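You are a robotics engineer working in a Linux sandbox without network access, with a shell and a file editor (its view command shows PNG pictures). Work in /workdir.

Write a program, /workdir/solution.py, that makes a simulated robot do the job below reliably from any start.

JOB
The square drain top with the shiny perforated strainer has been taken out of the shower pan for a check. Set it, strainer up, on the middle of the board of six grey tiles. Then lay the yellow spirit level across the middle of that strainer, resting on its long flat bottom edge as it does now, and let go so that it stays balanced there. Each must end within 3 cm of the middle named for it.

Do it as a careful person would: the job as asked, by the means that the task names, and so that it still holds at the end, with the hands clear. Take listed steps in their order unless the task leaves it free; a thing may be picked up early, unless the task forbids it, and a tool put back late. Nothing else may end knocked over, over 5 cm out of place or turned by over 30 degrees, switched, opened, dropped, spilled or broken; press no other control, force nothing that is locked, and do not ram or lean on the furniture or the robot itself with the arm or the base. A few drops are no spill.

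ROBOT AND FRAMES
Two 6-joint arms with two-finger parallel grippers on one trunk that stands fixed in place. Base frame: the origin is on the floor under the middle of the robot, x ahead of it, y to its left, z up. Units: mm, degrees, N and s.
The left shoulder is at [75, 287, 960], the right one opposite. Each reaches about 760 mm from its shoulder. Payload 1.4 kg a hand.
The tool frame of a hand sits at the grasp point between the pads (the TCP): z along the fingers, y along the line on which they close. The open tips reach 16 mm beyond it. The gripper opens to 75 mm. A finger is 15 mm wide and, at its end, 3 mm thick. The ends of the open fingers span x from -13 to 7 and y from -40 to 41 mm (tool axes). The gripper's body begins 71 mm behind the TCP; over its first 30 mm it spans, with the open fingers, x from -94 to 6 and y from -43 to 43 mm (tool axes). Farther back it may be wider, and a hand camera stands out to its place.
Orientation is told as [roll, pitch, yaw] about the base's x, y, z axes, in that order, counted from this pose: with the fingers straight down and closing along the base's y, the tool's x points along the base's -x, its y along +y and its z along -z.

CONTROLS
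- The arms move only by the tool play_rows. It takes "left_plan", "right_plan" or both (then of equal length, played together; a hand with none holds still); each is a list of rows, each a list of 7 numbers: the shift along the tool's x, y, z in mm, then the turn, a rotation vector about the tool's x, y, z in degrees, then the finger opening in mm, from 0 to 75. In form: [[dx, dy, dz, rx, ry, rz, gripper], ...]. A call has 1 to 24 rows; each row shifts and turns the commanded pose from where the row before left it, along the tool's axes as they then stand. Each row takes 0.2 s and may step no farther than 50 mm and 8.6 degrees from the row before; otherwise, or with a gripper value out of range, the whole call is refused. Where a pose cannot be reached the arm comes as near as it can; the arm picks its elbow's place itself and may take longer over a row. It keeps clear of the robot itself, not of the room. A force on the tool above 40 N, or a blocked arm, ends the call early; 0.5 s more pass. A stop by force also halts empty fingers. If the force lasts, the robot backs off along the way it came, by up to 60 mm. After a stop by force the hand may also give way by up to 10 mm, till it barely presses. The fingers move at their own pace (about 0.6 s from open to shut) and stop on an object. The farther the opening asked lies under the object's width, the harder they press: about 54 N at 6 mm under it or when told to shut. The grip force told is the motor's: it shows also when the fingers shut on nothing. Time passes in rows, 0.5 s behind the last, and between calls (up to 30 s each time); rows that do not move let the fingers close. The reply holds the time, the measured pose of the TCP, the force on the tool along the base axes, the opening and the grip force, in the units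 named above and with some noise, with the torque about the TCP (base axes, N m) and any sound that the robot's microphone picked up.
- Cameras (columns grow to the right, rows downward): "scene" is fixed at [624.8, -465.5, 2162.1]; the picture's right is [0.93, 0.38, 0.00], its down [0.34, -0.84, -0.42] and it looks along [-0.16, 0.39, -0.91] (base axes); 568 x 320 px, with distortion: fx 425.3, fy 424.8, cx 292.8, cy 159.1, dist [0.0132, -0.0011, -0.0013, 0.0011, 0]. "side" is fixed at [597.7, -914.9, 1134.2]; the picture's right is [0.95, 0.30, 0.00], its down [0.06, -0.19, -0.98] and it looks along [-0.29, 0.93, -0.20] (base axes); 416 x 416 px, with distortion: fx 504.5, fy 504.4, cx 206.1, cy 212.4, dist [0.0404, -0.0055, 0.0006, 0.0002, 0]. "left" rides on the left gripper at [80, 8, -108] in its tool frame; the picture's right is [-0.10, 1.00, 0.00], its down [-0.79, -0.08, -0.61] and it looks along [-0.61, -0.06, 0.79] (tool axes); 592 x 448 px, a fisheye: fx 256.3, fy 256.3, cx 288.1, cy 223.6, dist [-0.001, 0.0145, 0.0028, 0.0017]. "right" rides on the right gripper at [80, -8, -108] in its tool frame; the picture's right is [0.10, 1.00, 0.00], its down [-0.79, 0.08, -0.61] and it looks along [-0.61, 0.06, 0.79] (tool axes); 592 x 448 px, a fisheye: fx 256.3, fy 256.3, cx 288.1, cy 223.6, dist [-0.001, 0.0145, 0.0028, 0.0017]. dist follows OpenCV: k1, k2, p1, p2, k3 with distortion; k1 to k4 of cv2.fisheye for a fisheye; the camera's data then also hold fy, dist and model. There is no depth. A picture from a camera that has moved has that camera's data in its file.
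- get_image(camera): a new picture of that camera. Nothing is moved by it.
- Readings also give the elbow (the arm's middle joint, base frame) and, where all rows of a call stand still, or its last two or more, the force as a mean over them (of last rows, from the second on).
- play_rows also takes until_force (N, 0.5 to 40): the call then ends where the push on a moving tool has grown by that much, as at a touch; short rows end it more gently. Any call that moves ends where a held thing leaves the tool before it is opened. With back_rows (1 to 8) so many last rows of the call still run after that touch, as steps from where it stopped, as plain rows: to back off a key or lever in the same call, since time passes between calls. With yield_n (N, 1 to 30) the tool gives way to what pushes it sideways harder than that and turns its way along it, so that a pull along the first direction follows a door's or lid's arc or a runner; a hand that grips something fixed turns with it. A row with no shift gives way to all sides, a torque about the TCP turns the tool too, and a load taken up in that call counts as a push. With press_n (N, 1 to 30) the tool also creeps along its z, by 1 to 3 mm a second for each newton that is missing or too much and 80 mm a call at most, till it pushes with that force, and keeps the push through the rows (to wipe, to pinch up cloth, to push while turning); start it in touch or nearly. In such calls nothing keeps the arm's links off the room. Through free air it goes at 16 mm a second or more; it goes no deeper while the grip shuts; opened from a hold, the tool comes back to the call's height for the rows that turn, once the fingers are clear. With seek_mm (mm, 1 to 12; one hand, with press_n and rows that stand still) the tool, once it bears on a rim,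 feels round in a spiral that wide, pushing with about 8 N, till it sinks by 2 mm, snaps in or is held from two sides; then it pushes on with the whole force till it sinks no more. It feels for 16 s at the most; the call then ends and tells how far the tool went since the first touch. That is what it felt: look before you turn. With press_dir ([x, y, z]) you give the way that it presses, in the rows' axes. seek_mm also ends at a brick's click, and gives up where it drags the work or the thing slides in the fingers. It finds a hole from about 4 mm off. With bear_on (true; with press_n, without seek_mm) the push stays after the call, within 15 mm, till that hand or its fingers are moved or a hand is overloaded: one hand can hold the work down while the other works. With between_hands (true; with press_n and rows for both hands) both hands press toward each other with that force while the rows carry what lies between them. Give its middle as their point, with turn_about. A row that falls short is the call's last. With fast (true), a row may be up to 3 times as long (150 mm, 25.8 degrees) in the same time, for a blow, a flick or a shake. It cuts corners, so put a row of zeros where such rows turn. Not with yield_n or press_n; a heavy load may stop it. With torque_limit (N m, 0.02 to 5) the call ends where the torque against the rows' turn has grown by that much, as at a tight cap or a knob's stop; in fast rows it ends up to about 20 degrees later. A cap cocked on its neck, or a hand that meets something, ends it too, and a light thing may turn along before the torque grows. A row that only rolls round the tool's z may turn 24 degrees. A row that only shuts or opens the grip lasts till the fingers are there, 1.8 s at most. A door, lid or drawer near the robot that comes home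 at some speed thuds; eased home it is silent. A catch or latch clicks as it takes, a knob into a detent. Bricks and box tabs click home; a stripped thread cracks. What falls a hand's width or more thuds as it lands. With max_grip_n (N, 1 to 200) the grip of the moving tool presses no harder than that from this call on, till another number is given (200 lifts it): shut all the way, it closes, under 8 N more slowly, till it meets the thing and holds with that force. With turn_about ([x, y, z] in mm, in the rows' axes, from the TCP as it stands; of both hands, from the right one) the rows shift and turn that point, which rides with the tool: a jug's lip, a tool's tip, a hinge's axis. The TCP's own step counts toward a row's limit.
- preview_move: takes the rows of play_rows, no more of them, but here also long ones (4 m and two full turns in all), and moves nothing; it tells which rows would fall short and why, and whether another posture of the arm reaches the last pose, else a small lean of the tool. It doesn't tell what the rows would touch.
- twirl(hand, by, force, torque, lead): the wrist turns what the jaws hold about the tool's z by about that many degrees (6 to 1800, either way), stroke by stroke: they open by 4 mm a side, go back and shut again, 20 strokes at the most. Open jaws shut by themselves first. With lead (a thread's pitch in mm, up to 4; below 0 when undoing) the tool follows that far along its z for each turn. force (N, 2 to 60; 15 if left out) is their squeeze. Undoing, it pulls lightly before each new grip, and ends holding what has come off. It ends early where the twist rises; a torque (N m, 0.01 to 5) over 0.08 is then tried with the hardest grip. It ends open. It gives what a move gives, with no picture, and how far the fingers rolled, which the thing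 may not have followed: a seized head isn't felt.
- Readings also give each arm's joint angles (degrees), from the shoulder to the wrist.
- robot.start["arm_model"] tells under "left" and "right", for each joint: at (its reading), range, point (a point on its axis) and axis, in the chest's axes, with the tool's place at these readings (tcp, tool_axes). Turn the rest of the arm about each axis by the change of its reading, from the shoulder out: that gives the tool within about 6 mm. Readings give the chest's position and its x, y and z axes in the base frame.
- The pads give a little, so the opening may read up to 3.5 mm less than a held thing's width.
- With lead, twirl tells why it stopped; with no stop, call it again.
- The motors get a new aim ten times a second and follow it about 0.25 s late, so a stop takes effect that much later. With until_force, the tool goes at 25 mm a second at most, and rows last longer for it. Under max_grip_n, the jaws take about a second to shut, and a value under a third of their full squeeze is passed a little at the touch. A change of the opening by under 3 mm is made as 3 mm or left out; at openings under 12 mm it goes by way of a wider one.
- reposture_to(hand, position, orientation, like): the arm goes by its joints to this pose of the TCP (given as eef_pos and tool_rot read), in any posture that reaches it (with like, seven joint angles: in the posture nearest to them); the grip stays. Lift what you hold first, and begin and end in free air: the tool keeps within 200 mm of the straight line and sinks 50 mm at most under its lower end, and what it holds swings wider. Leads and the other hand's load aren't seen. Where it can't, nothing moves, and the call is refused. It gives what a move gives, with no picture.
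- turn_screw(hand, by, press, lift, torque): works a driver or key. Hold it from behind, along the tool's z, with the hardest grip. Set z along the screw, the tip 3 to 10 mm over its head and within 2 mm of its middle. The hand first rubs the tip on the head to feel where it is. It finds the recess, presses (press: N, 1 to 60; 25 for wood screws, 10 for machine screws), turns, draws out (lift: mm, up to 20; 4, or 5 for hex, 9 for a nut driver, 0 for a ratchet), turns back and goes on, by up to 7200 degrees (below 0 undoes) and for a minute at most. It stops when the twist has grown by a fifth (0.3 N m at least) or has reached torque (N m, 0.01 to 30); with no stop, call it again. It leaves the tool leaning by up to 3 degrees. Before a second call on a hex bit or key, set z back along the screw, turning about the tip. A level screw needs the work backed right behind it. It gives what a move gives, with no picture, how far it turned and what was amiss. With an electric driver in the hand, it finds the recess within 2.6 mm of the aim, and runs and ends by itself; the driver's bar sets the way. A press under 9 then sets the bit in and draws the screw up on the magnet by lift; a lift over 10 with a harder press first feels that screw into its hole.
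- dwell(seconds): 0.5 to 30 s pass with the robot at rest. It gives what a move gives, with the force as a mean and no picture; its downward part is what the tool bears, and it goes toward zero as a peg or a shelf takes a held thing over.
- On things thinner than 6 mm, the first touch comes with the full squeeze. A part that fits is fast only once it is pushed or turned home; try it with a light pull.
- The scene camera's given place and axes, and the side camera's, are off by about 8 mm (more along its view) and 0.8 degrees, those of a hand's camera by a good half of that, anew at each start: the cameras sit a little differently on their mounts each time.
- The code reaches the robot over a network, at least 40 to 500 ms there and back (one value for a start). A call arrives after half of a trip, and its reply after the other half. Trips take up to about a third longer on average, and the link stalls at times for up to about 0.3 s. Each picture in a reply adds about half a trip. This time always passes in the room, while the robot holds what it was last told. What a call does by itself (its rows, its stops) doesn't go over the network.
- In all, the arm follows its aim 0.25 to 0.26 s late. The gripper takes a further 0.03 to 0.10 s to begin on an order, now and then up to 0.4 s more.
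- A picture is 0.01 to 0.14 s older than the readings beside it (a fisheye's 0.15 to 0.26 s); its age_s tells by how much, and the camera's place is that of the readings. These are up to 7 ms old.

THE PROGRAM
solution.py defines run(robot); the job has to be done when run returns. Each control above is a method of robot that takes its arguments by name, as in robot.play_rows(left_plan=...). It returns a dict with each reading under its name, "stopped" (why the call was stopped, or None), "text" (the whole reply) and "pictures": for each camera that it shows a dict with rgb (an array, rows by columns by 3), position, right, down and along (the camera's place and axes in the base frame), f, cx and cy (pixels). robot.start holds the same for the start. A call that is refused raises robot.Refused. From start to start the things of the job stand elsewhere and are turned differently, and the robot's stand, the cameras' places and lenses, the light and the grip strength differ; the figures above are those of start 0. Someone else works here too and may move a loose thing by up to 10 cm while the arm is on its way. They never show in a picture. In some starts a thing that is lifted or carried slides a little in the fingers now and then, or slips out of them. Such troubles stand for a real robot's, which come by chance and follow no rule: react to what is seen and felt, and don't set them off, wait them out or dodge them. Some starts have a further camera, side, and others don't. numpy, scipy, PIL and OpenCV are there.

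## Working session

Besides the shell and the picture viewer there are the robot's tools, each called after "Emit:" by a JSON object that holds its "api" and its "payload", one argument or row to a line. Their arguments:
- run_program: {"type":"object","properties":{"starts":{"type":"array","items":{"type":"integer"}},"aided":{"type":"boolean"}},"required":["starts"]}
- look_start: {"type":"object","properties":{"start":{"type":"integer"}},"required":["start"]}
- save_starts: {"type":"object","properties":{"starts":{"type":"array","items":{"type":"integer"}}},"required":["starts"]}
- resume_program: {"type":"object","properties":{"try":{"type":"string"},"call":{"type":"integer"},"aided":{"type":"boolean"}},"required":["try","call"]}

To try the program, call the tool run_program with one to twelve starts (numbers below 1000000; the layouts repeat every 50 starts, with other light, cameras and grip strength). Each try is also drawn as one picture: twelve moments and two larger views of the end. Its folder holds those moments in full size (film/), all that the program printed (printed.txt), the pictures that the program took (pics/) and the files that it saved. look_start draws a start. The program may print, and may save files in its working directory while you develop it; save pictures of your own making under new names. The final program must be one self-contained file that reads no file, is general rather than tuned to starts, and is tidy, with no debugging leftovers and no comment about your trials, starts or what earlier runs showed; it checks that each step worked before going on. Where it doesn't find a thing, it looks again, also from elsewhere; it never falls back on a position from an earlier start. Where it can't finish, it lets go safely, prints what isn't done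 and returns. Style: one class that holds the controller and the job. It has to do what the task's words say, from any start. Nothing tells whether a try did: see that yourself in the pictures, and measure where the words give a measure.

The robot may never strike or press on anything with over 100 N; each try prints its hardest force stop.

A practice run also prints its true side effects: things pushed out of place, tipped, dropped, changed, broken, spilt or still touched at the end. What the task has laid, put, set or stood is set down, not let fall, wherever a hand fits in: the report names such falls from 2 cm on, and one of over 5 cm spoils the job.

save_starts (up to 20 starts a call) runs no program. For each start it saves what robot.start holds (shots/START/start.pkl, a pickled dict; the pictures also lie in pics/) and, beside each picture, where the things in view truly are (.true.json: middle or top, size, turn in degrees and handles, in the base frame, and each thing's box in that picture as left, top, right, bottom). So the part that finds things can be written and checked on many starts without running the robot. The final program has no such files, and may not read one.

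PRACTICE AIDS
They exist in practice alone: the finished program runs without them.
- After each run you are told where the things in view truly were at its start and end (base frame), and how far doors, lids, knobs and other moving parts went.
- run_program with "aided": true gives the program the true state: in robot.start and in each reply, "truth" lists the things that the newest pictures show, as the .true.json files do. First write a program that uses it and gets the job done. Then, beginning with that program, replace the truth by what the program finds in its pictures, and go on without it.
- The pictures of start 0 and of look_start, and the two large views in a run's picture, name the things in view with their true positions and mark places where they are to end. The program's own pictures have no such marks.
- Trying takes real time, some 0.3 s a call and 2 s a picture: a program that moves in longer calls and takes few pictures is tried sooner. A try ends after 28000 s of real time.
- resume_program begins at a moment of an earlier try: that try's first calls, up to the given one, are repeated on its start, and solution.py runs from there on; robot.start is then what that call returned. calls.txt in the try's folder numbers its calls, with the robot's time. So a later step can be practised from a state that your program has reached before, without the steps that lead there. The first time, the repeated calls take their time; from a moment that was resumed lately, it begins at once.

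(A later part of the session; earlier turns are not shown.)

```bash
cd /workdir && cat src/f_job.py | sed -n 1,420p
```

```text
# ---------------------------------------------------------------- grips

def rim_pinch(heading, pitch, distance=PINCH_DISTANCE, rise=0.0):
    """Tool pose for the rim, from the drain top's foot: fingers level, one above the other."""
    level_hand = np.array([[0.0, 0, 1], [1, 0, 0], [0, 1, 0]])
    place = turn("z", heading) @ (-distance, 0, PINCH_HEIGHT + rise)
    return make_pose(place, turn("yz", pitch, heading) @ level_hand)


def top_grip(lean, back=0.0, rise=0.0):
    """Tool pose for the level, in its frame: fingers down, their tips leaning along it."""
    return make_pose((-back, 0, GRIP_HEIGHT + rise), turn("y", -lean) @ FINGERS_DOWN)


def unturned(pose):
    """The pose with its tilt but without its turn about the vertical."""
    return make_pose(pose[:3, 3], Rotation.from_rotvec(np.cross(UP, pose[:3, 2])).as_matrix())


def unrolled(level):
    """The level's pose without a roll about its top, which a camera above it hardly sees."""
    rotation = turn("yz", pitch_of(level), heading_of(level[:3, 0]))
    return make_pose(carry(level, LEVEL_TOP * UP), rotation) @ make_pose(-LEVEL_TOP * UP)


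# ---------------------------------------------------------------- the controller and the job

class DrainJob:
    """A step that does not work out raises RuntimeError; the job then looks at the bench anew."""

    def __init__(self, robot):
        self.robot = robot
        self.state = robot.start
        self.aim = {hand: self.tool(hand) for hand in HANDS}
        self.opening = dict.fromkeys(HANDS, 75.0)
        self.mount = {hand: self.measure_mount(hand) for hand in HANDS}
        self.grasp = np.eye(4)       # the load's pose in the tool frame when it was taken
        self.in_hand = np.eye(4)     # the same when it was last seen
        self.source = np.eye(4)      # where the load was taken from
        self.level_source = None     # where the level lay on the bench
        self.setbacks = []

    # ------------------------------------------------------------ readings and kinematics

    def tool(self, hand):
        rotation = turn("xyz", *self.state[hand + "_tool_rot"]) @ FINGERS_DOWN
        return make_pose(self.state[hand + "_eef_pos"], rotation)

    def gap(self, hand):
        return self.state[hand + "_finger_gap"]

    def joints(self, hand):
        return np.array(self.state[hand + "_joint angles"])[JOINTS]

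    def holds(self, hand):
        return self.opening[hand] == 0 and self.gap(hand) > HELD_GAP[hand][0]

    def pose_at(self, hand, joints):
        start = self.robot.start
        model = start["arm_model"][hand]
        points, axes, readings = (np.array(model[key])[JOINTS] for key in ("point", "axis", "at"))
        turns = Rotation.from_rotvec(axes * (joints - readings)[:, None], degrees=True).as_matrix()
        pose = make_pose(start["chest position"], np.transpose(start["chest axes"]))
        for point, rotation in zip(points, turns):
            pose = pose @ make_pose(point - rotation @ point, rotation)
        tool_axes = Rotation.from_matrix(np.transpose(model["tool_axes"])).as_matrix()
        return pose @ make_pose(model["tcp"], tool_axes)

    def joints_for(self, hand, pose, seed):
        """Joint angles for a pose, and their least distance from a limit (below 0: no reach)."""
        low, high = np.array(self.robot.start["arm_model"][hand]["range"])[JOINTS].T

        def miss(joints):
            shift, twist = difference(self.pose_at(hand, joints), pose)
            return np.r_[shift, 3 * twist]

        found = least_squares(miss, np.clip(seed, low + 1, high - 1), bounds=(low, high),
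                              xtol=1e-4, ftol=1e-3, max_nfev=30)
        error = np.linalg.norm(found.fun)
        room = np.min([(found.x - low) / STRETCH_CAUTION, high - found.x])
        return found.x, -error if error > 1 else room

    def leeway(self, hand, poses):
        """The least distance from a joint limit over a series of poses."""
        joints, least = WORK_JOINTS[hand], np.inf
        for pose in poses:
            joints, margin = self.joints_for(hand, pose, joints)
            least = min(least, margin)
            if least < 0:
                break
        return least

    def variety(self):
        """A random bonus that leads to another plan once the same setback has come twice."""
        repeats = self.setbacks.count(self.setbacks[-1]) - 1 if self.setbacks else 0
        return np.random.uniform(0, 4 * min(repeats, 2))

    # ------------------------------------------------------------ motion

    def play(self, hand, poses):
        """Leads the commanded pose through `poses`, one row each."""
        while poses:
            part, poses = poses[:24], poses[24:]
            steps = [np.linalg.inv(a) @ b for a, b in zip([self.aim[hand]] + part, part)]
            rows = [np.r_[step[:3, 3], rotation_vector(step[:3, :3]), self.opening[hand]].tolist()
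                    for step in steps]
            self.state = self.robot.play_rows(**{hand + "_plan": rows})
            cut_short = self.state["stopped"] or any("out of reach" in key for key in self.state)
            self.aim[hand] = self.tool(hand) if cut_short else part[-1]
            if self.state["stopped"]:
                raise RuntimeError(f"the {hand} arm was stopped: {self.state['stopped']}")
            if cut_short and poses:
                raise RuntimeError(f"the {hand} arm's way leads out of its reach")

    def line(self, hand, goal, stride=20.0):
        """Moves the commanded pose straight to a goal, by at most `stride` a row."""
        start = self.aim[hand]
        shift, twist = difference(start, goal)
        count = 1 + int(max(np.linalg.norm(shift), 3.3 * np.linalg.norm(twist)) / stride)
        parts = np.arange(1, count + 1) / count
        self.play(hand, [nudged(start, part * shift, part * twist) for part in parts])

    def swing(self, hand, joints):
        """Moves by the joints to a posture, in free air."""
        start, _ = self.joints_for(hand, self.aim[hand], self.joints(hand))
        count = 1 + int(np.abs(joints - start).sum() / 7)
        parts = np.arange(1, count + 1) / count
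        self.play(hand, [self.pose_at(hand, start + part * (joints - start)) for part in parts])

    def swing_to(self, hand, pose, seed):
        joints, margin = self.joints_for(hand, pose, seed)
        if margin < 0:
            raise RuntimeError(f"the {hand} arm cannot reach the pose that it needs")
        self.swing(hand, joints)

    def lead(self, hand):
        """How far the commanded pose lies from the measured one."""
        return difference(self.tool(hand), self.aim[hand])[0]

    def feel_way(self, hand, goal, stride):
        """Like `line`, but in short stretches; gives up where something holds the hand back."""
        start, lead = self.aim[hand], self.lead(hand)
        shift, twist = difference(start, goal)
        length = np.linalg.norm(shift[:2])
        count = 1 + int(length / 45)
        for part in np.arange(1, count + 1) / count:
            self.line(hand, nudged(start, part * shift, part * twist), stride)
            behind = self.lead(hand) - lead
            if behind[:2] @ shift[:2] > BLOCKED_LAG[hand] * length:
                self.line(hand, nudged(self.aim[hand], -1.5 * behind), stride)
                raise RuntimeError(f"something is in the way of the {hand} hand")

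    def reach(self, hand, goal, stride=12.0, tries=3):
        """Brings the measured pose to a goal, making up for sag and friction."""
        for _ in range(tries):
            shift, twist = difference(self.tool(hand), goal)
            if np.linalg.norm(shift) < 2.5 and np.linalg.norm(twist) < 1.5:
                return
            aim = nudged(self.aim[hand], shift, twist)
            aim[:3, 3] = np.clip(aim[:3, 3], goal[:3, 3] - MOST_LEAD, goal[:3, 3] + MOST_LEAD)
            self.feel_way(hand, aim, stride)
        if np.linalg.norm(difference(self.tool(hand), goal)[0]) > 12 and tries > 1:
            raise RuntimeError(f"the {hand} hand does not get to its place")

    def grip(self, hand, opening):
        self.opening[hand] = opening
        self.play(hand, [self.aim[hand]] * 4)

    def take(self, hand, thing):
        """Shuts the fingers on the thing that is seen at this pose."""
        self.source = thing
        self.grasp = self.in_hand = np.linalg.inv(self.tool(hand)) @ thing
        self.grip(hand, 0.0)
        if not HELD_GAP[hand][0] < self.gap(hand) < HELD_GAP[hand][1]:
            self.grip(hand, OPENING[hand])
            raise RuntimeError(f"the {hand} hand did not get its grip")

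    def set_down(self, hand, drop):
        """Lowers the load onto what lies about `drop` under it, till that bears it; lets go."""
        top, lowered = self.tool(hand)[2, 3], 0.0
        while True:
            sunk = top - self.tool(hand)[2, 3]
            if lowered - sunk > BEARING_LAG:
                break
            if sunk > drop + 25:
                raise RuntimeError("nothing bears the load where it was to be set down")
            step = np.clip(drop - sunk, 6, 10)
            self.line(hand, nudged(self.aim[hand], -step * UP), 3)
            lowered += step
        rest = self.tool(hand)
        self.opening[hand] = OPENING[hand]
        self.play(hand, [nudged(self.aim[hand], (rest[2, 3] + 4 - self.aim[hand][2, 3]) * UP)] * 4)
        self.reach(hand, rest, 6, tries=1)

    def back_out(self, hand):
        """Draws the fingers straight back and lifts the hand over everything on the bench."""
        self.line(hand, self.aim[hand] @ make_pose((0, 0, -62)), 10)
        if hand == "right":
            self.line(hand, nudged(self.aim[hand], 110 * UP, 10 * self.aim[hand][:3, 0]))
        else:
            self.line(hand, nudged(self.aim[hand], max(0, 960 - self.aim[hand][2, 3]) * UP))

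    def park(self, hand):
        if np.abs(self.joints(hand) - PARK_JOINTS).max() > 10:
            self.swing(hand, PARK_JOINTS)

    # ------------------------------------------------------------ seeing

    def measure_mount(self, hand):
        """The camera's pose in the tool frame, corrected by where the fingers show."""
        view = make_view(self.state["pictures"][hand])
        tool = self.tool(hand)
        seen, scores = fit(view, lambda eye: finger_outline(self.gap(hand)), tool, 4, 0.4)
        return np.linalg.inv(seen if scores.mean() > LEAST_FIT else tool) @ view["pose"]

    def view(self, camera):
        view = make_view(self.robot.get_image(camera=camera)["pictures"][camera])
        if camera in HANDS:
            tool = self.tool(camera)
            view["pose"] = tool @ self.mount[camera]
            view["clear"][int(0.67 * len(view["clear"])):] = 0
            for finger in fingers(self.gap(camera)):
                shade(view, carry(tool, finger))
        return view

    def find(self, view, name, guess, doubt):
        """A thing's pose in a hand's picture, sought within about three times `doubt`."""
        pose, quality = locate(view, name, guess, doubt, min(np.min(doubt) / 3, 3), guess[:3, :3])
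        self.note(name, view, pose, quality, guess)
        if quality < LEAST_FIT:
            raise RuntimeError(f"the {name} is not where it was")
        return pose

    def load(self, hand):
        return self.tool(hand) @ self.in_hand

    def check_load(self, hand, name):
        """Looks how the load sits in the fingers now; gives the view, with the load shaded."""
        if not self.holds(hand):
            raise RuntimeError(f"the {name} has slipped out of the fingers")
        view, axes = self.view(hand), self.tool(hand)[:3, :3]
        pose, quality = locate(view, name, self.load(hand), (4, 3, 4), (4, 4, 2), axes)
        if quality < GOOD_FIT:
            slid, better = locate(view, name, self.load(hand), *SLIDE_DOUBT[name], axes)
            if better > quality + 0.05:
                pose, quality = slid, better
        self.note(name, view, pose, quality, self.load(hand))
        if quality < 0.75 * LEAST_FIT:
            raise RuntimeError(f"the {name} does not sit in the fingers as it did")
        self.in_hand = np.linalg.inv(self.tool(hand)) @ pose
        shade(view, carry(pose, CORNERS[name]))
        return view

    def require_firm_hold(self, name):
        shift, twist = difference(np.linalg.inv(self.grasp), np.linalg.inv(self.in_hand))
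        if np.linalg.norm(shift) > 12 or np.linalg.norm(twist) > 18:
            raise RuntimeError(f"the {name} has slid in the fingers")

    def note(self, *args):
        pass

    def overview(self, camera):
        """A view of the whole bench from the scene camera, or from a hand held high over it."""
        if camera not in HANDS:
            return self.view(camera)
        self.opening[camera] = 75.0
        pose = make_pose(OVERVIEWS[camera], turn("y", -25) @ FINGERS_DOWN)
        self.swing_to(camera, pose, WORK_JOINTS["left"])
        view = self.view(camera)
        self.park(camera)
        return view

    def survey(self):
        """Poses of the board, the drain top and the level."""
        found = {}
        for camera in ("scene", "left", "right"):
            seen = find_things(self.overview(camera), self.note)
            both = [name for name in ("drain", "board") if name in found and name in seen]
            offset = found[both[0]][:3, 3] - seen[both[0]][:3, 3] if both else np.zeros(3)
            found = {name: nudged(pose, offset * (1, 1, 0)) for name, pose in seen.items()} | found
            if len(found) == 3:
                self.note("survey", found["board"], found["drain"], found["level"], (0, 0, 0))
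                return found["board"], found["drain"], found["level"]
        raise RuntimeError("the " + " and the ".join(set(PATTERNS) - set(found)) + " cannot be seen")

    # ------------------------------------------------------------ the drain top

    def plan_pinch(self, foot, corner=None):
        """Heading and pitch of a flat pinch, near a corner, that leaves the joints room."""
        places = ((PINCH_DISTANCE, 0), (PINCH_DISTANCE, 50), *PINCH_APPROACH[:2])
        best = (-np.inf, None)
        for pitch in (5, 8, 11):
            for heading in range(10, 116, 5):
                room = self.leeway("right", [foot @ rim_pinch(heading, pitch, *at) for at in places])
                off_corner = 0 if corner is None else abs((heading - corner + 45) % 90 - 45)
                merit = min(room, 14) + 0.02 * room - 0.25 * off_corner - 1.2 * pitch + self.variety()
                if room > 2 and merit > best[0]:
                    best = (merit, (heading, pitch))
            if best[0] > 14 - 1.2 * (pitch + 3):
                break
        if best[1] is None:
            raise RuntimeError("the right hand cannot reach where the drain top is or is to go")
        self.note("plan", best)
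        return best[1]

    def pick_drain(self, drain):
        """Pinches the rim from the side; gives the pose at which the hand saw the drain top."""
        hand = "right"
        heading, pitch = self.plan_pinch(placed(drain), heading_of(drain[:3, 0]) + 45)
        self.opening[hand] = OPENING[hand]
        above = placed(drain) @ rim_pinch(heading, pitch + 20, *PINCH_LOOK)
        self.swing_to(hand, above, WORK_JOINTS[hand])
        drain = self.find(self.view(hand), "drain", drain, 15)
        for place in PINCH_APPROACH:
            self.reach(hand, unturned(drain) @ rim_pinch(heading, pitch, *place))
            drain = self.find(self.view(hand), "drain", drain, 7 if place[1] else 4)
        pinch = rim_pinch(heading, pitch)
        for _ in range(3):
            self.reach(hand, unturned(drain) @ pinch)
            drain = self.find(self.view(hand), "drain", drain, 4)
            if np.linalg.norm(difference(self.tool(hand), unturned(drain) @ pinch)[0]) < 5:
                self.take(hand, drain)
                return drain
        raise RuntimeError("the fingers do not get round the drain top's rim")

    def hover_drain(self, foot, rotation):
        """Holds the drain top just over a place, with the tool turned as given."""
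        held = make_pose(rotation=rotation) @ self.in_hand
        lowest = carry(held, CORNERS["drain"])[:, 2].min()
        place = np.r_[foot[:2] - held[:2, 3], foot[2] + CLEARANCE - lowest]
        self.reach("right", make_pose(place, rotation), 16)
        self.check_load("right", "drain")

    def move_drain(self, board, drain):
        hand = "right"
        pinch = rim_pinch(*self.plan_pinch(placed(board, rise=BOARD_TOP)))
        error = self.pick_drain(drain)[:3, 3] - drain[:3, 3]  # the arm's frame less the scene's
        rotation = self.aim[hand][:3, :3]
        for _ in range(2):
            self.hover_drain(np.r_[drain[:2, 3], BENCH_Z + BOARD_TOP] + error, rotation)
            self.require_firm_hold("drain")
        for _ in range(5):
            self.hover_drain(board[:3, 3] + BOARD_TOP * UP + error, pinch[:3, :3])
            view = self.view("scene")
            held = nudged(self.load(hand) @ make_pose(PLATE_TOP * UP), -error - PLATE_TOP * UP)
            seen, match = search(view, "drain", held[:2, 3], 40, held[2, 3], heading_of(held[:3, 0]))
            self.note("held", match, seen[:3, 3] - held[:3, 3])
            if match > 0.85 * LEAST_MATCH["drain"]:
                error += held[:3, 3] - seen[:3, 3]
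            moved = moved_to(view, "board", board)
            if moved is not None:
                board = moved
                pinch = rim_pinch(*self.plan_pinch(placed(board, rise=BOARD_TOP)))
            elif apart(self.load(hand), nudged(board, error)) < 7:
                break
        self.set_down(hand, CLEARANCE)
        self.back_out(hand)

    # ------------------------------------------------------------ the level

    def plan_grip(self, level, target):
        """The level's pose, turned so that the left hand can take it, and the hand's lean."""
        if level[:2, 0] @ (level[:2, 3] - self.shoulder()) < 0:
            level = nudged(level, twist=180 * UP)
        best = (-np.inf, None)
        for lean in range(20, 41, 5):
            sagging = top_grip(lean - 4, -15, 40)
            room = self.leeway("left", [level @ top_grip(lean, *GRIP_LOOK), level @ top_grip(lean),
                                        level @ sagging, target @ sagging])
            merit = min(room, 11) - (lean - 20) ** 2 / 35 + self.variety()
            if room > 0 and merit > best[0]:
                best = (merit, lean)
        if best[1] is None:
            raise RuntimeError("the left hand cannot reach where the level is or is to go")
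        self.note("plan", best)
        return level, best[1]

    def shoulder(self):
        start = self.robot.start
        return np.add(start["chest position"], start["arm_model"]["left"]["point"][0])[:2]

    def find_level(self, guess, doubt):
        return unrolled(self.find(self.view("left"), "level", guess, doubt))

    def pick_level(self, level, target):
        """Takes the level by its middle; gives the pose at which the hand saw it."""
        hand = "left"
        level, lean = self.plan_grip(level, target)
        self.opening[hand] = 75.0
        self.swing_to(hand, level @ top_grip(lean, *GRIP_LOOK), WORK_JOINTS[hand])
        level = self.find_level(level, (40, 14, 12))
        for _ in range(5):
            self.reach(hand, level @ top_grip(lean, rise=44))
            level = self.find_level(level, 6)
            miss = carry(np.linalg.inv(level), self.tool(hand)[:3, 3]) - (GRIP_HEIGHT + 44) * UP
            if np.all(abs(miss) < (8, 3.5, 8)):
                break
        else:
            raise RuntimeError("the fingers do not get over the level")
        self.grip(hand, OPENING[hand])
        self.reach(hand, level @ top_grip(lean), 7, 2)
        self.take(hand, level)
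        return level

    def hover_level(self, pose, tries=3):
        """Brings the held level to a pose; gives the view from there."""
        self.reach("left", pose @ np.linalg.inv(self.in_hand), 16, tries)
        return self.check_load("left", "level")

    def carry_level(self, target, low):
        """Carries the level at the height `low` till it is beside the target, then up to it."""
        start, pivot = self.source, np.r_[self.shoulder(), 0]
        if apart(start, target) > 170:
            self.hover_level(nudged(start, max(low - start[2, 3], CLEARANCE) * UP))
            self.require_firm_hold("level")
            side = np.sign((start[:3, 3] - target[:3, 3]) @ target[:3, 1])
            twist = side * np.degrees(140 / np.linalg.norm(target[:2, 3] - pivot[:2])) * UP
            start = nudged(make_pose(pivot), twist=twist) @ nudged(target, -pivot)
```

```bash
cd /workdir && cat src/f_job.py | sed -n 420,520p; cat devtail.py; cat g.sh summ.py
```

```text
            start = nudged(make_pose(pivot), twist=twist) @ nudged(target, -pivot)
            self.hover_level(nudged(start, (low - start[2, 3]) * UP), 2)
            self.require_firm_hold("level")
        self.hover_level(nudged(start, (target[2, 3] + 28 - start[2, 3]) * UP))
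        side = np.sign((start[:3, 3] - target[:3, 3]) @ target[:3, 1])
        return self.hover_level(target @ make_pose((-25, 70 * side, 28)), 1)

    def move_level(self, drain, level):
        """Lays the level on the strainer; gives how far the hand saw it from the middle."""
        hand = "left"
        heading = heading_of(drain[:2, 3] - self.shoulder())
        error = self.pick_level(level, placed(drain, heading, PLATE_TOP))[:3, 3] - level[:3, 3]
        if apart(level, drain) > 170:
            self.level_source = self.source
            if moved_to(self.view("scene"), "drain", drain) is not None:
                raise RuntimeError("the drain top has been moved")
        drain = nudged(drain, error)
        pitched = make_pose(rotation=turn("y", pitch_of(self.source)))
        view = self.carry_level(placed(drain, heading, PLATE_TOP) @ pitched, drain[2, 3] + CLEARANCE)
        drain = self.find(view, "drain", drain, 15)
        for rise in (25, 12, 12, 12):
            target = unturned(drain) @ placed(np.eye(4), heading, PLATE_TOP + rise)
            drain = self.find(self.hover_level(target), "drain", drain, 4)
            offset = carry(np.linalg.inv(unturned(drain)), self.load(hand)[:3, 3])
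            if rise < 25 and np.linalg.norm(offset[:2]) < 6:
                break
        self.set_down(hand, offset[2] - PLATE_TOP)
        self.opening[hand] = 75.0
        self.back_out(hand)
        view = self.view(hand)
        laid = unturned(drain) @ make_pose((*offset[:2], PLATE_TOP), turn("z", heading))
        laid = self.find(view, "level", laid, 8)
        shade(view, carry(laid, CORNERS["level"]))
        drain = self.find(view, "drain", drain, 8)
        offset = carry(np.linalg.inv(drain), laid[:3, 3]) - PLATE_TOP * UP
        self.note("laid", offset)
        return np.linalg.norm(offset)

    # ------------------------------------------------------------ the whole job

    def put_back(self, hand, pose):
        """Sets the load down at a pose that it had before."""
        now, goal = self.tool(hand), pose @ np.linalg.inv(self.grasp)
        if apart(now, goal) > 20:
            height = max(now[2, 3], goal[2, 3]) + CLEARANCE
            self.reach(hand, nudged(now, (height - now[2, 3]) * UP), tries=1)
            self.reach(hand, nudged(goal, (height - goal[2, 3]) * UP), 16, 2)
        self.set_down(hand, self.tool(hand)[2, 3] - goal[2, 3])

    def clear_hands(self):
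        """Puts back whatever is held and takes both arms out of the way."""
        for hand in HANDS:
            if self.holds(hand):
                self.put_back(hand, self.source)
            if self.tool(hand)[2, 3] < 945:
                self.back_out(hand)
            self.park(hand)

    def run(self):
        laid = False
        for _ in range(ROUNDS):
            try:
                self.clear_hands()
                if laid and level_on_board(self.view("scene"), self.note):
                    print("Done: the drain top stands on the board, with the level across it.")
                    return
                laid = False
                board, drain, level = self.survey()
                if apart(board, drain) < CENTRED:
                    laid = self.move_level(drain, level) < CENTRED
                elif apart(level, drain) < PLATE_HALF + LEVEL_HALF_WIDTH:
                    self.pick_level(level, self.level_source)
                    self.put_back("left", self.level_source)
                else:
                    self.move_drain(board, drain)
            except (RuntimeError, self.robot.Refused) as setback:
                print(f"Setback: {setback}.")
                self.setbacks.append(str(setback))
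        self.clear_hands()
        print("Not done.")


def run(robot):
    DrainJob(robot).run()


# ======== development wrapper ========
import pickle as _pk, traceback as _tb, time as _time
np.set_printoptions(precision=1,suppress=True,linewidth=170)
_out=open('dev.txt','w');_print=print
def _p(*a):_print(*a,file=_out,flush=True)
def print(*a):_p('>>',*a);_print(*a)
_NM={'board':'tiled sample board','drain':'square drain top','level':'torpedo level'}
class _Rob:
    def __init__(s,r):
        s._r=r;s.start=r.start;s.Refused=r.Refused;s.log=[('start',r.start)];s.truth={};s._t(r.start);s.n=0
    def _t(s,rep):
        for t in rep.get('truth',[]):
            if t['name'] in _NM.values():
                o=s.truth.get(t['name'])
                if o is not None and rep.get('taken') and (np.abs(np.subtract(o['centre'],t['centre'])).max()>1.5 or abs(o['tilt']-t['tilt'])>1):
                    _p('   ~',t['name'][:6],t['centre'],t['yaw'],'tilt',t['tilt'])
                if o is None or rep.get('taken'):s.truth[t['name']]=t
    def __getattr__(s,k):
        f=getattr(s._r,k)
        def g(**kw):
            rep=f(**kw);s.n+=1;s.log.append((k,rep));s._t(dict(rep,taken=k=='get_image'));return rep
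        return g
class _Dev(DrainJob):
    def play(s,hand,poses,*a,**k):
        try: super().play(hand,poses,*a,**k)
        finally:
            T=s.tool(hand);A=s.aim[hand]
            _p(f"#{s.robot.n} t{s.state['time']} {hand[0]} n{len(poses)}",T[:3,3],'err',T[:3,3]-A[:3,3],rotation_vector(T[:3,:3]@A[:3,:3].T),'gap',s.gap(hand),'F',s.state[hand+'_wrist_force'],'q',s.joints(hand).round().astype(int))
    def note(s,name,*a):
        if name=='survey':
            o=''
            for n,p,m in zip(_NM,a[:3],a[3]):
                t=s.robot.truth.get(_NM[n]);o+=f' {n} {m:.2f} '+(str(None) if p is None else f'{p[:3,3]} {heading_of(p[:3,0]):.0f}'+(f" e{p[:2,3]-t['centre'][:2]}" if t else ''))
            _p('SURVEY',o)
        elif name in _NM:
            v,p,q,g=a;t=s.robot.truth.get(_NM[name]);h={'board':12,'drain':29,'level':21.5}[name]
            s.robot.log.append(('fit',dict(name=name,pose=p,q=q,guess=g,cam=v['pose'],clear=np.packbits(v['clear']>.5))))
            _p(f'  FIT#{s.robot.n} {name} q{q:.2f}',p[:3,3],f'yaw {heading_of(p[:3,0]):.0f} up',np.degrees(p[:2,2]),'d',p[:3,3]-g[:3,3],*(('e',carry(p,h*UP)-t['centre']) if t else ()))
        else: _p('  NOTE',name,*a)
def run(robot):
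    r=_Rob(robot)
    try: _Dev(r).run()
    except Exception: print(_tb.format_exc())
    finally:
        _pk.dump(r.log,open('log.pkl','wb'));pass
#!/bin/bash
# g.sh run pattern from,to
grep -hE "${2:-held|FIT|>>|~|plan}" runs/$1/dev.txt | sed -n "${3:-1,\$}p" | sed -E 's/ +/ /g; s/\[ /[/g; s/ \]/]/g; s/\.0\b//g; s/np.float64//g' | cut -c1-${4:-120}
import sys,glob,re,pickle,numpy as np
NM={'board':'tiled sample board','drain':'square drain top','level':'torpedo level'}
for pat in sys.argv[1:]:
  for r in sorted(glob.glob(f'runs/{pat}*'),key=lambda r:(r[:8],int(r.split('start')[1].split('_')[0]))):
    t=open(r+'/dev.txt').read()
    q={n:[float(x) for x in re.findall(r'FIT#\d+ %s q([\d.]+)'%n,t)] for n in('drain','level')}
    ev=[re.sub(r' +~ ','',l).replace('.0','').replace(', ',',').replace('square','D').replace('torped','L').replace('tiled ','B').replace(' tilt ','t') for l in t.split('\n') if l.startswith('   ~ ')]
    tl=[max([int(e.split('t')[-1]) for e in ev if e[0]==c] or [0]) for c in 'DL']
    print(r[5:].ljust(14),'qmin',[min(v or [0]) for v in q.values()],'tilt',tl,'laid',re.findall(r'laid (\[.*\])',t),'fin',re.findall(r'final (.*)',t),'Bmoved' if any(e[0]=='B' for e in ev) else '',re.findall(r'>> Setback: (.*)',t))
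```

```bash
cd /workdir && cat src/c_search.py src/d_fit.py src/e_outlines.py
```

```text
# ---------------------------------------------------------------- search for a thing's top

def share(region):
    """Weights that take the mean over a region."""
    return region / np.sum(region)


def board_cues(light, yellow):
    thin = cv2.morphologyEx(light, cv2.MORPH_TOPHAT, np.ones((5, 5), np.uint8))
    return [np.tanh(thin / 0.07), np.clip((yellow - np.percentile(yellow, 15) - 0.07) / 0.07, 0, 1)]


def board_weights(x, y):
    """Thin light joints between six smooth tiles, and no wood among them."""
    out = np.maximum(abs(x) - BOARD_HALF[0], abs(y) - BOARD_HALF[1])
    joint = np.minimum(abs(y), abs(abs(x) - TILE_PITCH / 2))
    joints, tiles = share((joint < 2) & (out < -5)), share((joint > 6) & (out < -6))
    return [joints + 0.3 * share(abs(out + 1) < 2) - 1.3 * tiles,
            0.3 * share(abs(out - 14) < 8) - 0.8 * share(out < -3)]


def drain_cues(light, yellow):
    return [np.tanh((light - blur(light, 1.5)) / 0.05), np.tanh((light - blur(light, 10)) / 0.15)]


def drain_weights(x, y):
    """A round field of dark holes in a plate with a shiny rim."""
    i, j = np.round(x / HOLE_PITCH), np.round(y / HOLE_PITCH)
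    off = np.maximum(abs(x - i * HOLE_PITCH), abs(y - j * HOLE_PITCH))
    field = i * i + j * j <= 10
    out = np.maximum(abs(x), abs(y)) - PLATE_HALF
    rim, plain = share(abs(out + 1.5) < 1.5), share(abs(out + 8) < 2.5)
    return [0.6 * (share(field & (off > 4)) - share(field & (off < 2.5))) + 0.25 * (rim - plain),
            0.4 * (share(~field & (out < -6)) - share(field))]


def level_cues(light, yellow):
    return [np.tanh((yellow - blur(yellow, 8)) / 0.2)]


def level_weights(x, y):
    """A bar that is yellower than what lies round it."""
    bar = (abs(x) < LEVEL_HALF) & (abs(y) < LEVEL_HALF_WIDTH + 1) & (abs(x) > 50)
    out = np.maximum(abs(x) - LEVEL_HALF, abs(y) - LEVEL_HALF_WIDTH - 8)
    return [share(bar) - 0.5 * share((out > 4) & (out < 20) & (abs(y) > 20))
            - 0.5 * share((out > 4) & (out < 20) & (abs(y) < 12))]


PATTERNS = {
    "board": dict(cues=board_cues, weights=board_weights, top=BOARD_TOP, radius=222,
                  cell=3, period=180, stride=2),
    "drain": dict(cues=drain_cues, weights=drain_weights, top=PLATE_TOP, radius=80,
                  cell=2, period=90, stride=4),
    "level": dict(cues=level_cues, weights=level_weights, top=35, radius=152,
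                  cell=4, period=180, stride=3),
}


def search(view, name, middle, reach, base_z, heading=None):
    """The upright pose near `middle` at which a thing's top matches best, and how well.

    With `heading`, only turns within 12 degrees of it are tried.
    """
    spec = PATTERNS[name]
    cell, half = spec["cell"], int(spec["radius"] / spec["cell"])
    counts = (np.broadcast_to(reach, 2) / cell).astype(int) + half
    xs, ys = (middle[i] + cell * np.arange(-counts[i], counts[i] + 1) for i in range(2))
    plane = np.stack(np.meshgrid(xs, ys, [base_z + spec["top"]], indexing="ij"), -1)[:, :, 0]
    pixels = project(view, plane)
    clear = sample(view["clear"], pixels, cv2.BORDER_CONSTANT)
    flat = [blur(sample(view[channel], pixels), 0.6) for channel in ("light", "yellow")]
    cues = [np.float32(cue * clear) for cue in spec["cues"](*flat)]
    fine = cell * (np.arange(3 * (2 * half + 1)) - 3 * half - 1) / 3
    grid = np.stack(np.meshgrid(fine, fine, indexing="ij"), -1)
    angles = (np.arange(0, spec["period"], spec["stride"]) if heading is None
              else heading + np.arange(-12, 13, spec["stride"]))
    best = (-np.inf, None)
    for angle in angles:
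        layers = spec["weights"](*np.moveaxis(grid @ turn("z", angle)[:2, :2], -1, 0))
        layers = [layer.reshape(2 * half + 1, 3, -1, 3).sum(axis=(1, 3)) for layer in layers]
        match = sum(cv2.matchTemplate(cue, np.float32(layer), cv2.TM_CCORR)
                    for cue, layer in zip(cues, layers))
        in_sight = cv2.matchTemplate(clear, np.float32(share(abs(layers[0]))), cv2.TM_CCORR)
        match /= np.maximum(in_sight, 0.6)
        i, j = np.unravel_index(match.argmax(), match.shape)
        if match[i, j] > best[0]:
            best = (match[i, j], make_pose((xs[i + half], ys[j + half], base_z), turn("z", angle)))
    return best[1], float(best[0])


# ---------------------------------------------------------------- fit of a thing's outline

def edge(corners, kind, inside, spacing=5.0):
    """Probes along a polyline: rows of point, direction, a point on the inner side, and kind."""
    rows = []
    corners = np.asarray(corners, float)
    for start, end in zip(corners, corners[1:]):
        length = np.linalg.norm(end - start)
        count = max(1, round(length / spacing))
        for part in (np.arange(count) + 0.5) / count:
            rows.append(np.r_[start + part * (end - start), (end - start) / length, inside, kind])
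    return rows


def edge_candidates(view, pixels, normals, kinds, reach):
    """For each probe, the offsets along its normal of the clearest edges, and their weights.

    An edge has to be sharp and to part two broad regions, which a fine texture does not.
    """
    offsets = np.arange(-reach - 6, reach + 6.1, 0.5)
    lines = pixels[:, None] + offsets[:, None] * normals[:, None]
    sideways = 1.2 * normals[:, None, ::-1] * [1, -1]
    rgb, yellow = (np.mean([sample(view[name], lines + k * sideways) for k in (-1, 0, 1)], axis=0)
                   for name in ("rgb", "yellow"))

    def contrast(span):
        step = np.r_[-np.ones(span), 0, np.ones(span)] / span
        brightness = correlate1d(rgb.mean(axis=2), abs(step) / 2, axis=1)
        change = correlate1d(rgb, step, axis=1) / (brightness[..., None] + 60)
        light, hue = change.mean(axis=2), correlate1d(yellow, step, axis=1)
        colour = np.sqrt(np.mean(change ** 2, axis=2) + hue ** 2)
        return np.stack([light, -light, -2 * hue, 2 * hue, colour])[kinds, np.arange(len(kinds))]

    sharp = contrast(2)
    before, here, after = sharp[:, 11:-13], sharp[:, 12:-12], sharp[:, 13:-11]
    clear = sample(view["clear"], lines, cv2.BORDER_CONSTANT)[:, 12:-12] > 0.9
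    peaks = np.minimum(here, contrast(10)[:, 12:-12])
    peaks *= (here > before) & (here >= after) & (peaks > 0.015) & clear
    between = 0.25 * (after - before) / np.maximum(2 * here - before - after, 1e-6)
    places = offsets[12:-12] + np.clip(between, -0.5, 0.5)
    best = np.argsort(-peaks, axis=1)[:, :5]
    peaks, places = (np.take_along_axis(table, best, 1) for table in (peaks, places))
    return places, peaks / (peaks + 0.06 + 0.3 * peaks[:, :1])


def fit(view, outline, guess, shift_doubt, twist_doubt, axes=np.eye(3)):
    """The pose near `guess` that lays an outline on the picture's edges, and each probe's score.

    `outline` gives the probes in the thing's frame for a camera's place in that frame. The
    doubts are standard deviations along and about the columns of `axes`.
    """
    doubt = np.r_[np.broadcast_to(shift_doubt, 3), np.broadcast_to(twist_doubt, 3)]
    scatter = np.random.default_rng(0).normal(size=(160, 6))
    scatter[0] = 0

    def posed(state):
        return nudged(guess, axes @ (state * doubt)[:3], axes @ (state * doubt)[3:])

    state = np.zeros(6)
    for reach, spread, widths in ((32, 1.0, (6, 4, 3, 2, 1.5, 1.2, 1)), (10, 0.25, (2, 1.5, 1, 0.8, 0.8)),
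                                  (4, 0.0, (1, 0.8, 0.7, 0.7))):
        pose = posed(state)
        eye = carry(np.linalg.inv(pose), view["pose"][:3, 3])
        probes = np.reshape(outline(eye), (-1, 10))
        pixels = project(view, carry(pose, probes[:, :3]))
        sights = probes[:, :3] - eye
        across = np.linalg.norm(np.cross(sights, probes[:, 3:6]), axis=1) / np.linalg.norm(sights, axis=1)
        seen = (map_coordinates(view["clear"], pixels.T[::-1], order=0) > 0) & (across > 0.2)
        if seen.sum() < 15:
            return guess, np.zeros(1)
        probes, pixels = probes[seen], pixels[seen]
        along = project(view, carry(pose, probes[:, :3] + 0.5 * probes[:, 3:6])) - pixels
        normals = along[:, ::-1] * [1, -1] / (np.linalg.norm(along, axis=1, keepdims=True) + 1e-9)
        inward = np.sum((project(view, carry(pose, probes[:, 6:9])) - pixels) * normals, axis=1)
        normals[inward > 0] *= -1
        places, weights = edge_candidates(view, pixels, normals, probes[:, 9].astype(int), reach)
        slopes = np.column_stack([
            np.sum((project(view, carry(posed(state + step), probes[:, :3])) - pixels) * normals, 1) / 0.01
            for step in 0.01 * np.eye(6)])
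        steps = spread * scatter[:160 if spread else 1]
        for width in np.repeat(widths, 2):
            misses = places - (steps @ slopes.T)[..., None]
            likes = weights * np.exp(-0.5 * (misses / width) ** 2)
            pulls = likes / (likes.sum(axis=2, keepdims=True) + 0.1) / (4 * width ** 2)
            stiffness = (slopes.T * pulls.sum(axis=2)[:, None]) @ slopes + np.eye(6)
            force = np.sum(pulls * places, axis=2) @ slopes - state
            steps = np.linalg.solve(stiffness, force[..., None])[..., 0]
        winner = np.argmax(likes.max(axis=2).sum(axis=1) - 0.5 * np.sum((state + steps) ** 2, axis=1))
        state = state + steps[winner]
    return posed(state), likes[winner].max(axis=1)


def locate(view, name, guess, shift_doubt, twist_doubt, axes=np.eye(3)):
    """The best of several fits that begin around `guess`, and how well it fits."""
    doubt = np.r_[np.broadcast_to(shift_doubt, 3), np.broadcast_to(twist_doubt, 3)]
    starts = np.random.default_rng(0).normal(size=(5 + int(doubt.max()) // 3, 6))
    best = (-np.inf, guess, 0.0)
    for start in (np.zeros(6), *starts, *-starts):
        begin = nudged(guess, axes @ (start * doubt)[:3], axes @ (start * doubt)[3:])
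        pose, scores = fit(view, OUTLINES[name], begin,
                           np.minimum(doubt[:3], 7), np.minimum(doubt[3:], 3), axes)
        off = np.ravel(np.array(difference(guess, pose)) @ axes) / doubt
        merit = np.sum(scores - CHANCE_FIT) - 0.3 * off @ off
        if merit > best[0]:
            best = (merit, pose, scores.mean())
    return best[1:]


# ---------------------------------------------------------------- outlines

FINGER = np.array([[-39.4, 0, -34.2], [-2.5, -1.6, 9], [6.4, -1, 10.8], [9, 0.5, 12],
                   [9.5, 5.4, -16.7], [11, 20.7, -56]])
SQUARE = np.array([[1, -1], [1, 1], [-1, 1], [-1, -1], [1, -1]])


def at_height(points, z):
    return np.column_stack([points, np.full(len(points), z)])


def fingers(gap):
    """Corners of the two fingers, as a hand camera sees them, in the tool frame."""
    return [(FINGER + (0, gap / 2, 0)) * (1, side, 1) for side in (-1, 1)]


def finger_outline(gap):
    return [probe for finger in fingers(gap)
            for probe in edge(finger, DARKER, finger[[0, 2, 4]].mean(axis=0), 3.5)]


def board_outline(eye):
    probes = edge(at_height(SQUARE * BOARD_HALF, BOARD_TOP), OTHER, (0, 0, BOARD_TOP), 15)
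    for x, y in ((0, 0), (-TILE_PITCH / 2, None), (TILE_PITCH / 2, None)):
        for side in (-2.1, 2.1):
            ends = ([(-150, side), (150, side)] if y == 0 else [(x + side, -98), (x + side, 98)])
            probes += edge(at_height(ends, BOARD_TOP), LIGHTER, (x, 0, BOARD_TOP), 10)
    return probes


def drain_outline(eye):
    """The plate's rim, the part of the stub that the plate leaves in sight, and the holes."""
    probes = []
    corners, middle, above = SQUARE * PLATE_HALF, PLATE_TOP * UP, eye[2] > PLATE_TOP + 25
    facing = [np.dot(a + b, eye[:2]) > 2 * PLATE_HALF ** 2 for a, b in zip(corners, corners[1:])]
    for k in range(4):
        if facing[k] and above:
            probes += edge(at_height(SQUARE[k:k + 2] * STRAINER_HALF, STRAINER_UNDER), DARKER, middle, 4)
        elif facing[k] or above:
            probes += edge(at_height(corners[k:k + 2], PLATE_TOP), OTHER, middle, 4 if above else 6)
        if facing[k]:
            probes += edge(at_height(corners[k:k + 2], PLATE_UNDER), OTHER, UP, 6)
        if facing[k] != facing[k - 1]:
            probes += edge([(*corners[k], PLATE_UNDER), (*corners[k], PLATE_TOP)], OTHER, UP, 3)
    half = np.arccos(min(1, STUB_RADIUS / (np.hypot(*eye[:2]) + 1e-9))) + 1e-3
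    angles = np.arctan2(eye[1], eye[0]) + np.linspace(-half, half, 21)
    foot = at_height(STUB_RADIUS * np.column_stack([np.cos(angles), np.sin(angles)]), 0)
    path = [foot[0] + PLATE_UNDER * UP, *foot, foot[-1] + PLATE_UNDER * UP]
    for probe in edge(path, DARKER, 25 * UP, 2.5):
        rise = (PLATE_UNDER - 2 - probe[2]) / max(eye[2] - probe[2], 1e-3)
        if np.abs(probe[:2] + rise * (eye[:2] - probe[:2])).max() > PLATE_HALF:
            probes.append(probe)
    if eye[2] - PLATE_TOP > 0.4 * np.hypot(*eye[:2]):
        for hole in HOLES:
            probes += edge(at_height(SQUARE * HOLE_HALF + hole, PLATE_TOP), DARKER, (*hole, PLATE_TOP), 7)
    return probes


def level_outline(eye):
    """The level's yellow silhouette and the white patches on its top."""
    probes = []
    for end in (-1, 1):
        patch = (35 * end, 0, LEVEL_TOP)
        for side in (-1, 1):
            ridge = LEVEL_RIDGE * (end, side, 1)
            silhouette = ridge if side * eye[1] < 14 else ridge * (1, 0.9, 0)
            probes += edge(silhouette, YELLOWER, silhouette[1] * (1, 0, 1), 4)
            probes += edge([(x * end, 7.6 * side, LEVEL_TOP) for x in (22, 42)], PALER, patch, 5)
        z = 0 if end * eye[0] > LEVEL_HALF else LEVEL_RIDGE[0, 2]
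        probes += edge([(end * LEVEL_HALF, y, z) for y in (-5, 5)], YELLOWER, 20 * UP, 1.3)
        for x in (18, 52.7):
            probes += edge([(end * x, y, LEVEL_TOP) for y in (-3, 3)], PALER, patch, 1)
    return probes


OUTLINES = {"board": board_outline, "drain": drain_outline, "level": level_outline}
CORNERS = {
    "drain": [(*corner, z) for corner in SQUARE * PLATE_HALF for z in (PLATE_UNDER, PLATE_TOP)]
    + [turn("z", angle) @ (STUB_RADIUS, 0, 0) for angle in range(0, 360, 30)],
    "level": [LEVEL_RIDGE[0] * (end, side, up) for end in (-1, 1) for side in (-1, 1) for up in (0, 1)]
    + [(x, y, z) for x in np.linspace(-70, 70, 7) for y in (-11, 11) for z in (0, LEVEL_TOP)],
}


def shade(view, points, margin=4):
    """Marks what lies behind these base-frame points as hidden."""
    hull = cv2.convexHull(np.int32(project(view, points)))
    cv2.fillConvexPoly(view["clear"], hull, 0)
    cv2.polylines(view["clear"], [hull], True, 0, 2 * margin)


# ---------------------------------------------------------------- the things on the bench

def find_things(view, note):
    """Poses of those things that show clearly, each at the height of what it stands on."""
    found = {}
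    for name, base_z in (("level", BENCH_Z + 30), ("drain", BENCH_Z + 10), ("board", BENCH_Z)):
        pose, match = search(view, name, WORK_MIDDLE, WORK_REACH, base_z)
        note("match", name, round(match, 2), pose[:3, 3])
        if match > LEAST_MATCH[name]:
            found[name] = pose
            if name in CORNERS:
                shade(view, carry(pose, CORNERS[name]), 1)
    view["clear"][:] = 1
    for name in ("drain", "level"):
        if name in found:
            found[name] = lowered(view, name, found[name], BENCH_Z)
            for support, half, top in (("board", BOARD_HALF, BOARD_TOP), ("drain", PLATE_HALF + 10, PLATE_TOP)):
                if support in found and support != name:
                    raised = lowered(view, name, found[name], found[support][2, 3] + top)
                    if np.all(abs(carry(np.linalg.inv(found[support]), raised[:3, 3])[:2]) < half):
                        found[name] = raised
    if "level" in found:
        level = found["level"]
        found["level"], _ = search(view, "level", level[:2, 3], 24, level[2, 3], heading_of(level[:3, 0]))
    return found


def lowered(view, name, pose, base_z):
    """The pose at another height that shows a thing's top at the same place in the picture."""
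    sight = carry(pose, PATTERNS[name]["top"] * UP) - view["pose"][:3, 3]
    return nudged(pose, sight * (base_z - pose[2, 3]) / sight[2])


def moved_to(view, name, pose):
    """The pose at which a thing shows now if it has been moved from this one, or else None."""
    now, match = search(view, name, pose[:2, 3], 130, pose[2, 3])
    _, old_match = search(view, name, pose[:2, 3], 6, pose[2, 3], heading_of(pose[:3, 0]))
    clearly = match > max(0.9 * LEAST_MATCH[name], old_match + 0.08)
    return now if clearly and apart(now, pose) > 12 else None


def level_on_board(view, note):
    """Whether the level shows over the board's middle, at the height of the strainer."""
    level, match = search(view, "level", WORK_MIDDLE, WORK_REACH, BENCH_Z + BOARD_TOP + PLATE_TOP)
    shade(view, carry(level, CORNERS["level"]), 1)
    shade(view, carry(nudged(level, -PLATE_TOP * UP), CORNERS["drain"]), 1)
    board, board_match = search(view, "board", level[:2, 3], 130, BENCH_Z)
    note("final", round(match, 2), round(board_match, 2), round(apart(level, board)))
    return match > LEAST_MATCH["level"] and board_match > LEAST_MATCH["board"] and apart(level, board) < 30
```

```bash
cd /workdir && ls runs | tail -15; ./g.sh 014_start61 'FIT|>>|~|plan|^#' 1,400 150 | grep -B6 -A3 '>>' | head -90
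```

```text
013_start77
013_start78
013_start79
014_start50
014_start51
014_start52
014_start54
014_start56
014_start57
014_start58
014_start59
014_start60
014_start61
014_start76
014_start77
#64 t121.5 l n7 [448.6 357.1 827.3] err [1.9 0.3 6.] [-0.2 -0.3 -0.2] gap 44.1 F [-0.7, 0.8, 2.5] q [-9 26 108 26 88 -7]
#65 t122.3 l n1 [445.5 356.7 820.9] err [1.6 0. 4.6] [-0.2 -0.5 -0.2] gap 44.1 F [0.4, 0.5, 1.6] q [-9 26 109 25 88 -7]
#66 t124 l n4 [445.5 357.1 820.9] err [1.6 0.4 4.6] [-0.1 -0.5 -0.1] gap 20.9 F [0.3, 0.4, 1.8] q [-9 26 109 25 88 -7]
#68 t125.5 l n3 [438.8 355.9 854.1] err [-5.1 -0.4 -7.7] [-0.4 1.4 0.1] gap 20.1 F [-1.2, -1, -2.2] q [-9 23 105 34 88 -7]
#69 t126.3 l n1 [439.7 355.1 857.7] err [-10.9 -2. -16.4] [-0.7 3. 0.1] gap 20.1 F [3.7, 1.8, -5.7] q [-9 23 105 34 88 -7]
#70 t127.4 l n1 [451.5 357.2 875.3] err [0. 0. 0.] [0. 0. 0.] gap 0 F [0.4, 0.4, -2.4] q [-9 21 104 34 88 -7]
>> Setback: the left arm was stopped: stopped in row 1 (left hand): the held thing left the tool; the commanded pose is now the measured one.
#71 t128.6 l n7 [446.7 356.8 878.4] err [0. 0. 0.] [0. 0. 0.] gap 0 F [0.3, -0.4, -0.5] q [-9 21 104 36 88 -7]
>> Setback: the left arm was stopped: stopped in row 2 (left hand): the held thing left the tool; the commanded pose is now the measured one.
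#72 t130.6 l n7 [423.2 355.3 930.5] err [-2. -1. -6.] [-0.1 0.9 0.2] gap 0 F [2, 0.1, -2.4] q [-9 13 101 47 88 -7]
#73 t131.6 l n2 [423.4 355.4 953.9] err [-1.8 -0.9 -6.1] [-0.1 0.9 0.2] gap 0 F [-3, -1.6, -3.3] q [-9 13 96 52 88 -7]
#74 t134.9 l n14 [206.6 551.2 1013.] err [1.3 -0.4 -4.2] [-0.5 0.3 -0.4] gap 0 F [0.3, -1.2, -2.6] q [-60 5 90 75 90 0]
--
#83 t153.4 l n1 [437.6 353.6 820.1] err [2.2 0. 4.2] [0.1 -0.5 -0.] gap 44.1 F [0, -1.4, 1.6] q [-8 25 112 24 88 -7]
#84 t155 l n4 [437.7 354.5 820.2] err [2.3 0.9 4.3] [0.2 -0.5 0.] gap 20.9 F [0.2, 0.2, 2.1] q [-8 25 112 24 88 -7]
 ~ torped [436, 355, 822] 0 tilt 0
#86 t156.4 l n3 [428.5 352.8 852.3] err [-6.8 0.1 -9.] [-0.1 1.9 0.] gap 20.5 F [-4.2, -0.3, -3.8] q [-8 22 108 34 88 -7]
#87 t157.3 l n2 [431.4 352.2 857.8] err [-13. -1.3 -16.8] [-0.3 3.7 0.] gap 20.5 F [1.2, 0, -5.7] q [-8 21 107 34 88 -7]
#88 t158.3 l n1 [446.6 354.9 877.8] err [0. 0. 0.] [0. 0. 0.] gap 0 F [1, 0.8, -1.2] q [-8 19 106 33 88 -7]
>> Setback: the left arm was stopped: stopped in row 1 (left hand): the held thing left the tool; the commanded pose is now the measured one.
#89 t160.3 l n7 [422.1 352.9 930.1] err [-1.5 -1.2 -5.3] [-0. 0.9 0.1] gap 0 F [-0.3, 0, -3.7] q [-8 12 103 44 88 -7]
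#90 t161.3 l n2 [421.9 353.8 954.7] err [-1.7 -0.3 -5.3] [-0. 0.9 0.2] gap 0 F [-0.5, -1.3, -3.4] q [-9 11 98 50 88 -7]
#91 t164.8 l n15 [206.5 550.8 1014.2] err [1.2 -0.8 -3.] [-0.5 0.4 -0.2] gap 0 F [-0.6, -0.5, -2.7] q [-60 5 90 75 90 0]
--
#101 t186.7 l n4 [432.3 352.5 818.6] err [0.1 0.3 1.5] [0.1 -0.2 -0.2] gap 20.9 F [2.1, 0, 0.3] q [-8 22 119 16 87 -6]
#103 t188.1 l n3 [421.9 350.3 850.] err [-10.7 -1. -12.7] [-0.2 2.4 -0.1] gap 20.5 F [-1.5, -0.8, -5.6] q [-8 18 115 26 87 -6]
#104 t189.1 l n2 [429.1 351.1 859.8] err [-14.3 -1.5 -17.1] [-0.3 3.8 -0.1] gap 20.5 F [-2.6, -1, -6.4] q [-8 17 114 27 87 -6]
#105 t189.8 l n1 [431.6 351.6 864.5] err [-15.4 -1.5 -16.8] [-0.2 4.2 0.1] gap 20.5 F [-3.3, -0.7, -6.1] q [-8 16 114 27 87 -6]
 ~ torped [431, 352, 839] 0 tilt 1
 FIT#106 level q0.56 [434.6 350.4 814.3] yaw 1 up [-0.1 0.4] d [2.1 -1.5 -27.5] e [3.5 -1.4 -3.2]
>> Setback: the level has slid in the fingers.
#107 t192 l n4 [435.5 352.4 863.4] err [-11.5 -0.7 -7.9] [-0.1 2.9 0.1] gap 20.5 F [3, -0.3, -1.7] q [-8 16 114 25 87 -6]
#108 t193.3 l n4 [436.4 352.3 856.9] err [-10.6 -0.8 -4.4] [0. 2.6 0.1] gap 20.5 F [0.3, 0.3, -2] q [-8 17 115 23 87 -6]
#109 t194.7 l n4 [436.5 352.1 849.8] err [-10.5 -1. -1.5] [0. 2.3 0.1] gap 20.5 F [-2.8, 0.2, 1.2] q [-8 17 116 21 87 -6]
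--
#158 t270.2 l n7 [416.7 105.9 956.5] err [-1.9 -0.1 -7.6] [0.3 0.9 -0.2] gap 74.9 F [-2.4, 2.3, -3.2] q [29 21 85 54 92 0]
#159 t271 l n1 [416.7 105.9 956.5] err [-1.9 -0.1 -7.6] [0.3 0.9 -0.3] gap 74.9 F [0.1, 1.2, -1.9] q [29 21 85 54 92 0]
 ~ torped [431, 98, 903] -30 tilt 0
 FIT#160 level q0.56 [429.1 102.6 882.5] yaw -29 up [0.5 -1.5] d [-2. 4.8 3.8] e [-1.7 4.1 1.]
 FIT#160 drain q0.43 [426.4 100.4 822.1] yaw 36 up [3.3 -0.2] d [-6.7 0.5 1.4] e [-2. 2.3 -0.9]
#161 t279.4 l n19 [204.5 553.3 1016.8] err [-0.8 1.7 -0.4] [0.4 0.2 0.3] gap 74.9 F [2, 1.7, 1] q [-60 5 90 75 90 0]
>> Done: the drain top stands on the board, with the level across it.
```

```bash
cd /workdir && ./g.sh 014_start76 'FIT|>>|~|plan|^#' 1,400 150 | grep -B9 -A3 '>> Set' | head -40
```

```text
#51 t101.4 l n9 [481.5 240.8 851.8] err [-2.4 -0.4 2.6] [0.1 0.3 -0.3] gap 75.1 F [-0.8, -0.3, 1.8] q [9 23 110 17 96 10]
#52 t102.2 l n1 [483.3 242.1 851.8] err [-3. -0.2 0.5] [0.4 0.3 -0.1] gap 75.1 F [-5, 0.7, -0.1] q [9 23 110 17 96 10]
 FIT#53 level q0.50 [486. 242.6 788.1] yaw 2 up [4.6 -0.3] d [7.3 0.8 4.] e [1.7 1.5 -11.5]
#54 t104.9 l n4 [483.6 242.6 852.] err [-2.7 0.3 0.7] [0.2 0.3 -0.1] gap 44 F [-3.3, 0.9, 0.4] q [9 23 110 17 96 10]
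#55 t106.6 l n6 [491. 241.2 817.9] err [0.2 -0.8 4.7] [0. -0.4 0.1] gap 44 F [-6.6, -0.2, 1] q [9 28 111 10 96 10]
#56 t107.4 l n1 [490.2 242.3 815.4] err [2.4 -0.8 6.1] [-0.2 -0.8 0.4] gap 44 F [-4, -0.3, 1.6] q [9 28 111 10 96 10]
#57 t109 l n4 [489.6 242.6 814.1] err [1.8 -0.5 4.8] [-0.1 -0.6 0.3] gap 20.7 F [0.3, -0.6, 2.7] q [9 28 111 10 96 10]
#59 t110.3 l n3 [471.2 245.4 834.8] err [-17.2 2.6 -21.3] [0.9 4.4 0.1] gap 20.7 F [-1.3, 0.5, -6.4] q [9 26 109 21 96 10]
#60 t111.7 l n4 [461.4 247.4 814.7] err [1.5 -0.1 -2.3] [0.2 0.3 0.1] gap 20.7 F [6.9, -1.3, -1.2] q [9 24 118 8 96 10]
>> Setback: something is in the way of the left hand.
#61 t112.7 l n2 [444.3 249.9 823.9] err [-15.6 2.4 -15.8] [0.7 3.6 0.2] gap 20.7 F [-0.2, -0.7, -8.5] q [9 21 118 14 96 10]
#62 t113.6 l n2 [467.6 246.6 836.5] err [-15.3 2.9 -9.9] [0.3 3.1 0.1] gap 20.7 F [-6.6, 0.4, -3.9] q [8 22 114 15 95 10]
#63 t114.6 l n2 [489.7 242.8 840.4] err [-16.1 2.9 -12.8] [0.5 3.9 0.] gap 20.7 F [-4.9, 1, -2.1] q [9 25 109 15 95 10]
```

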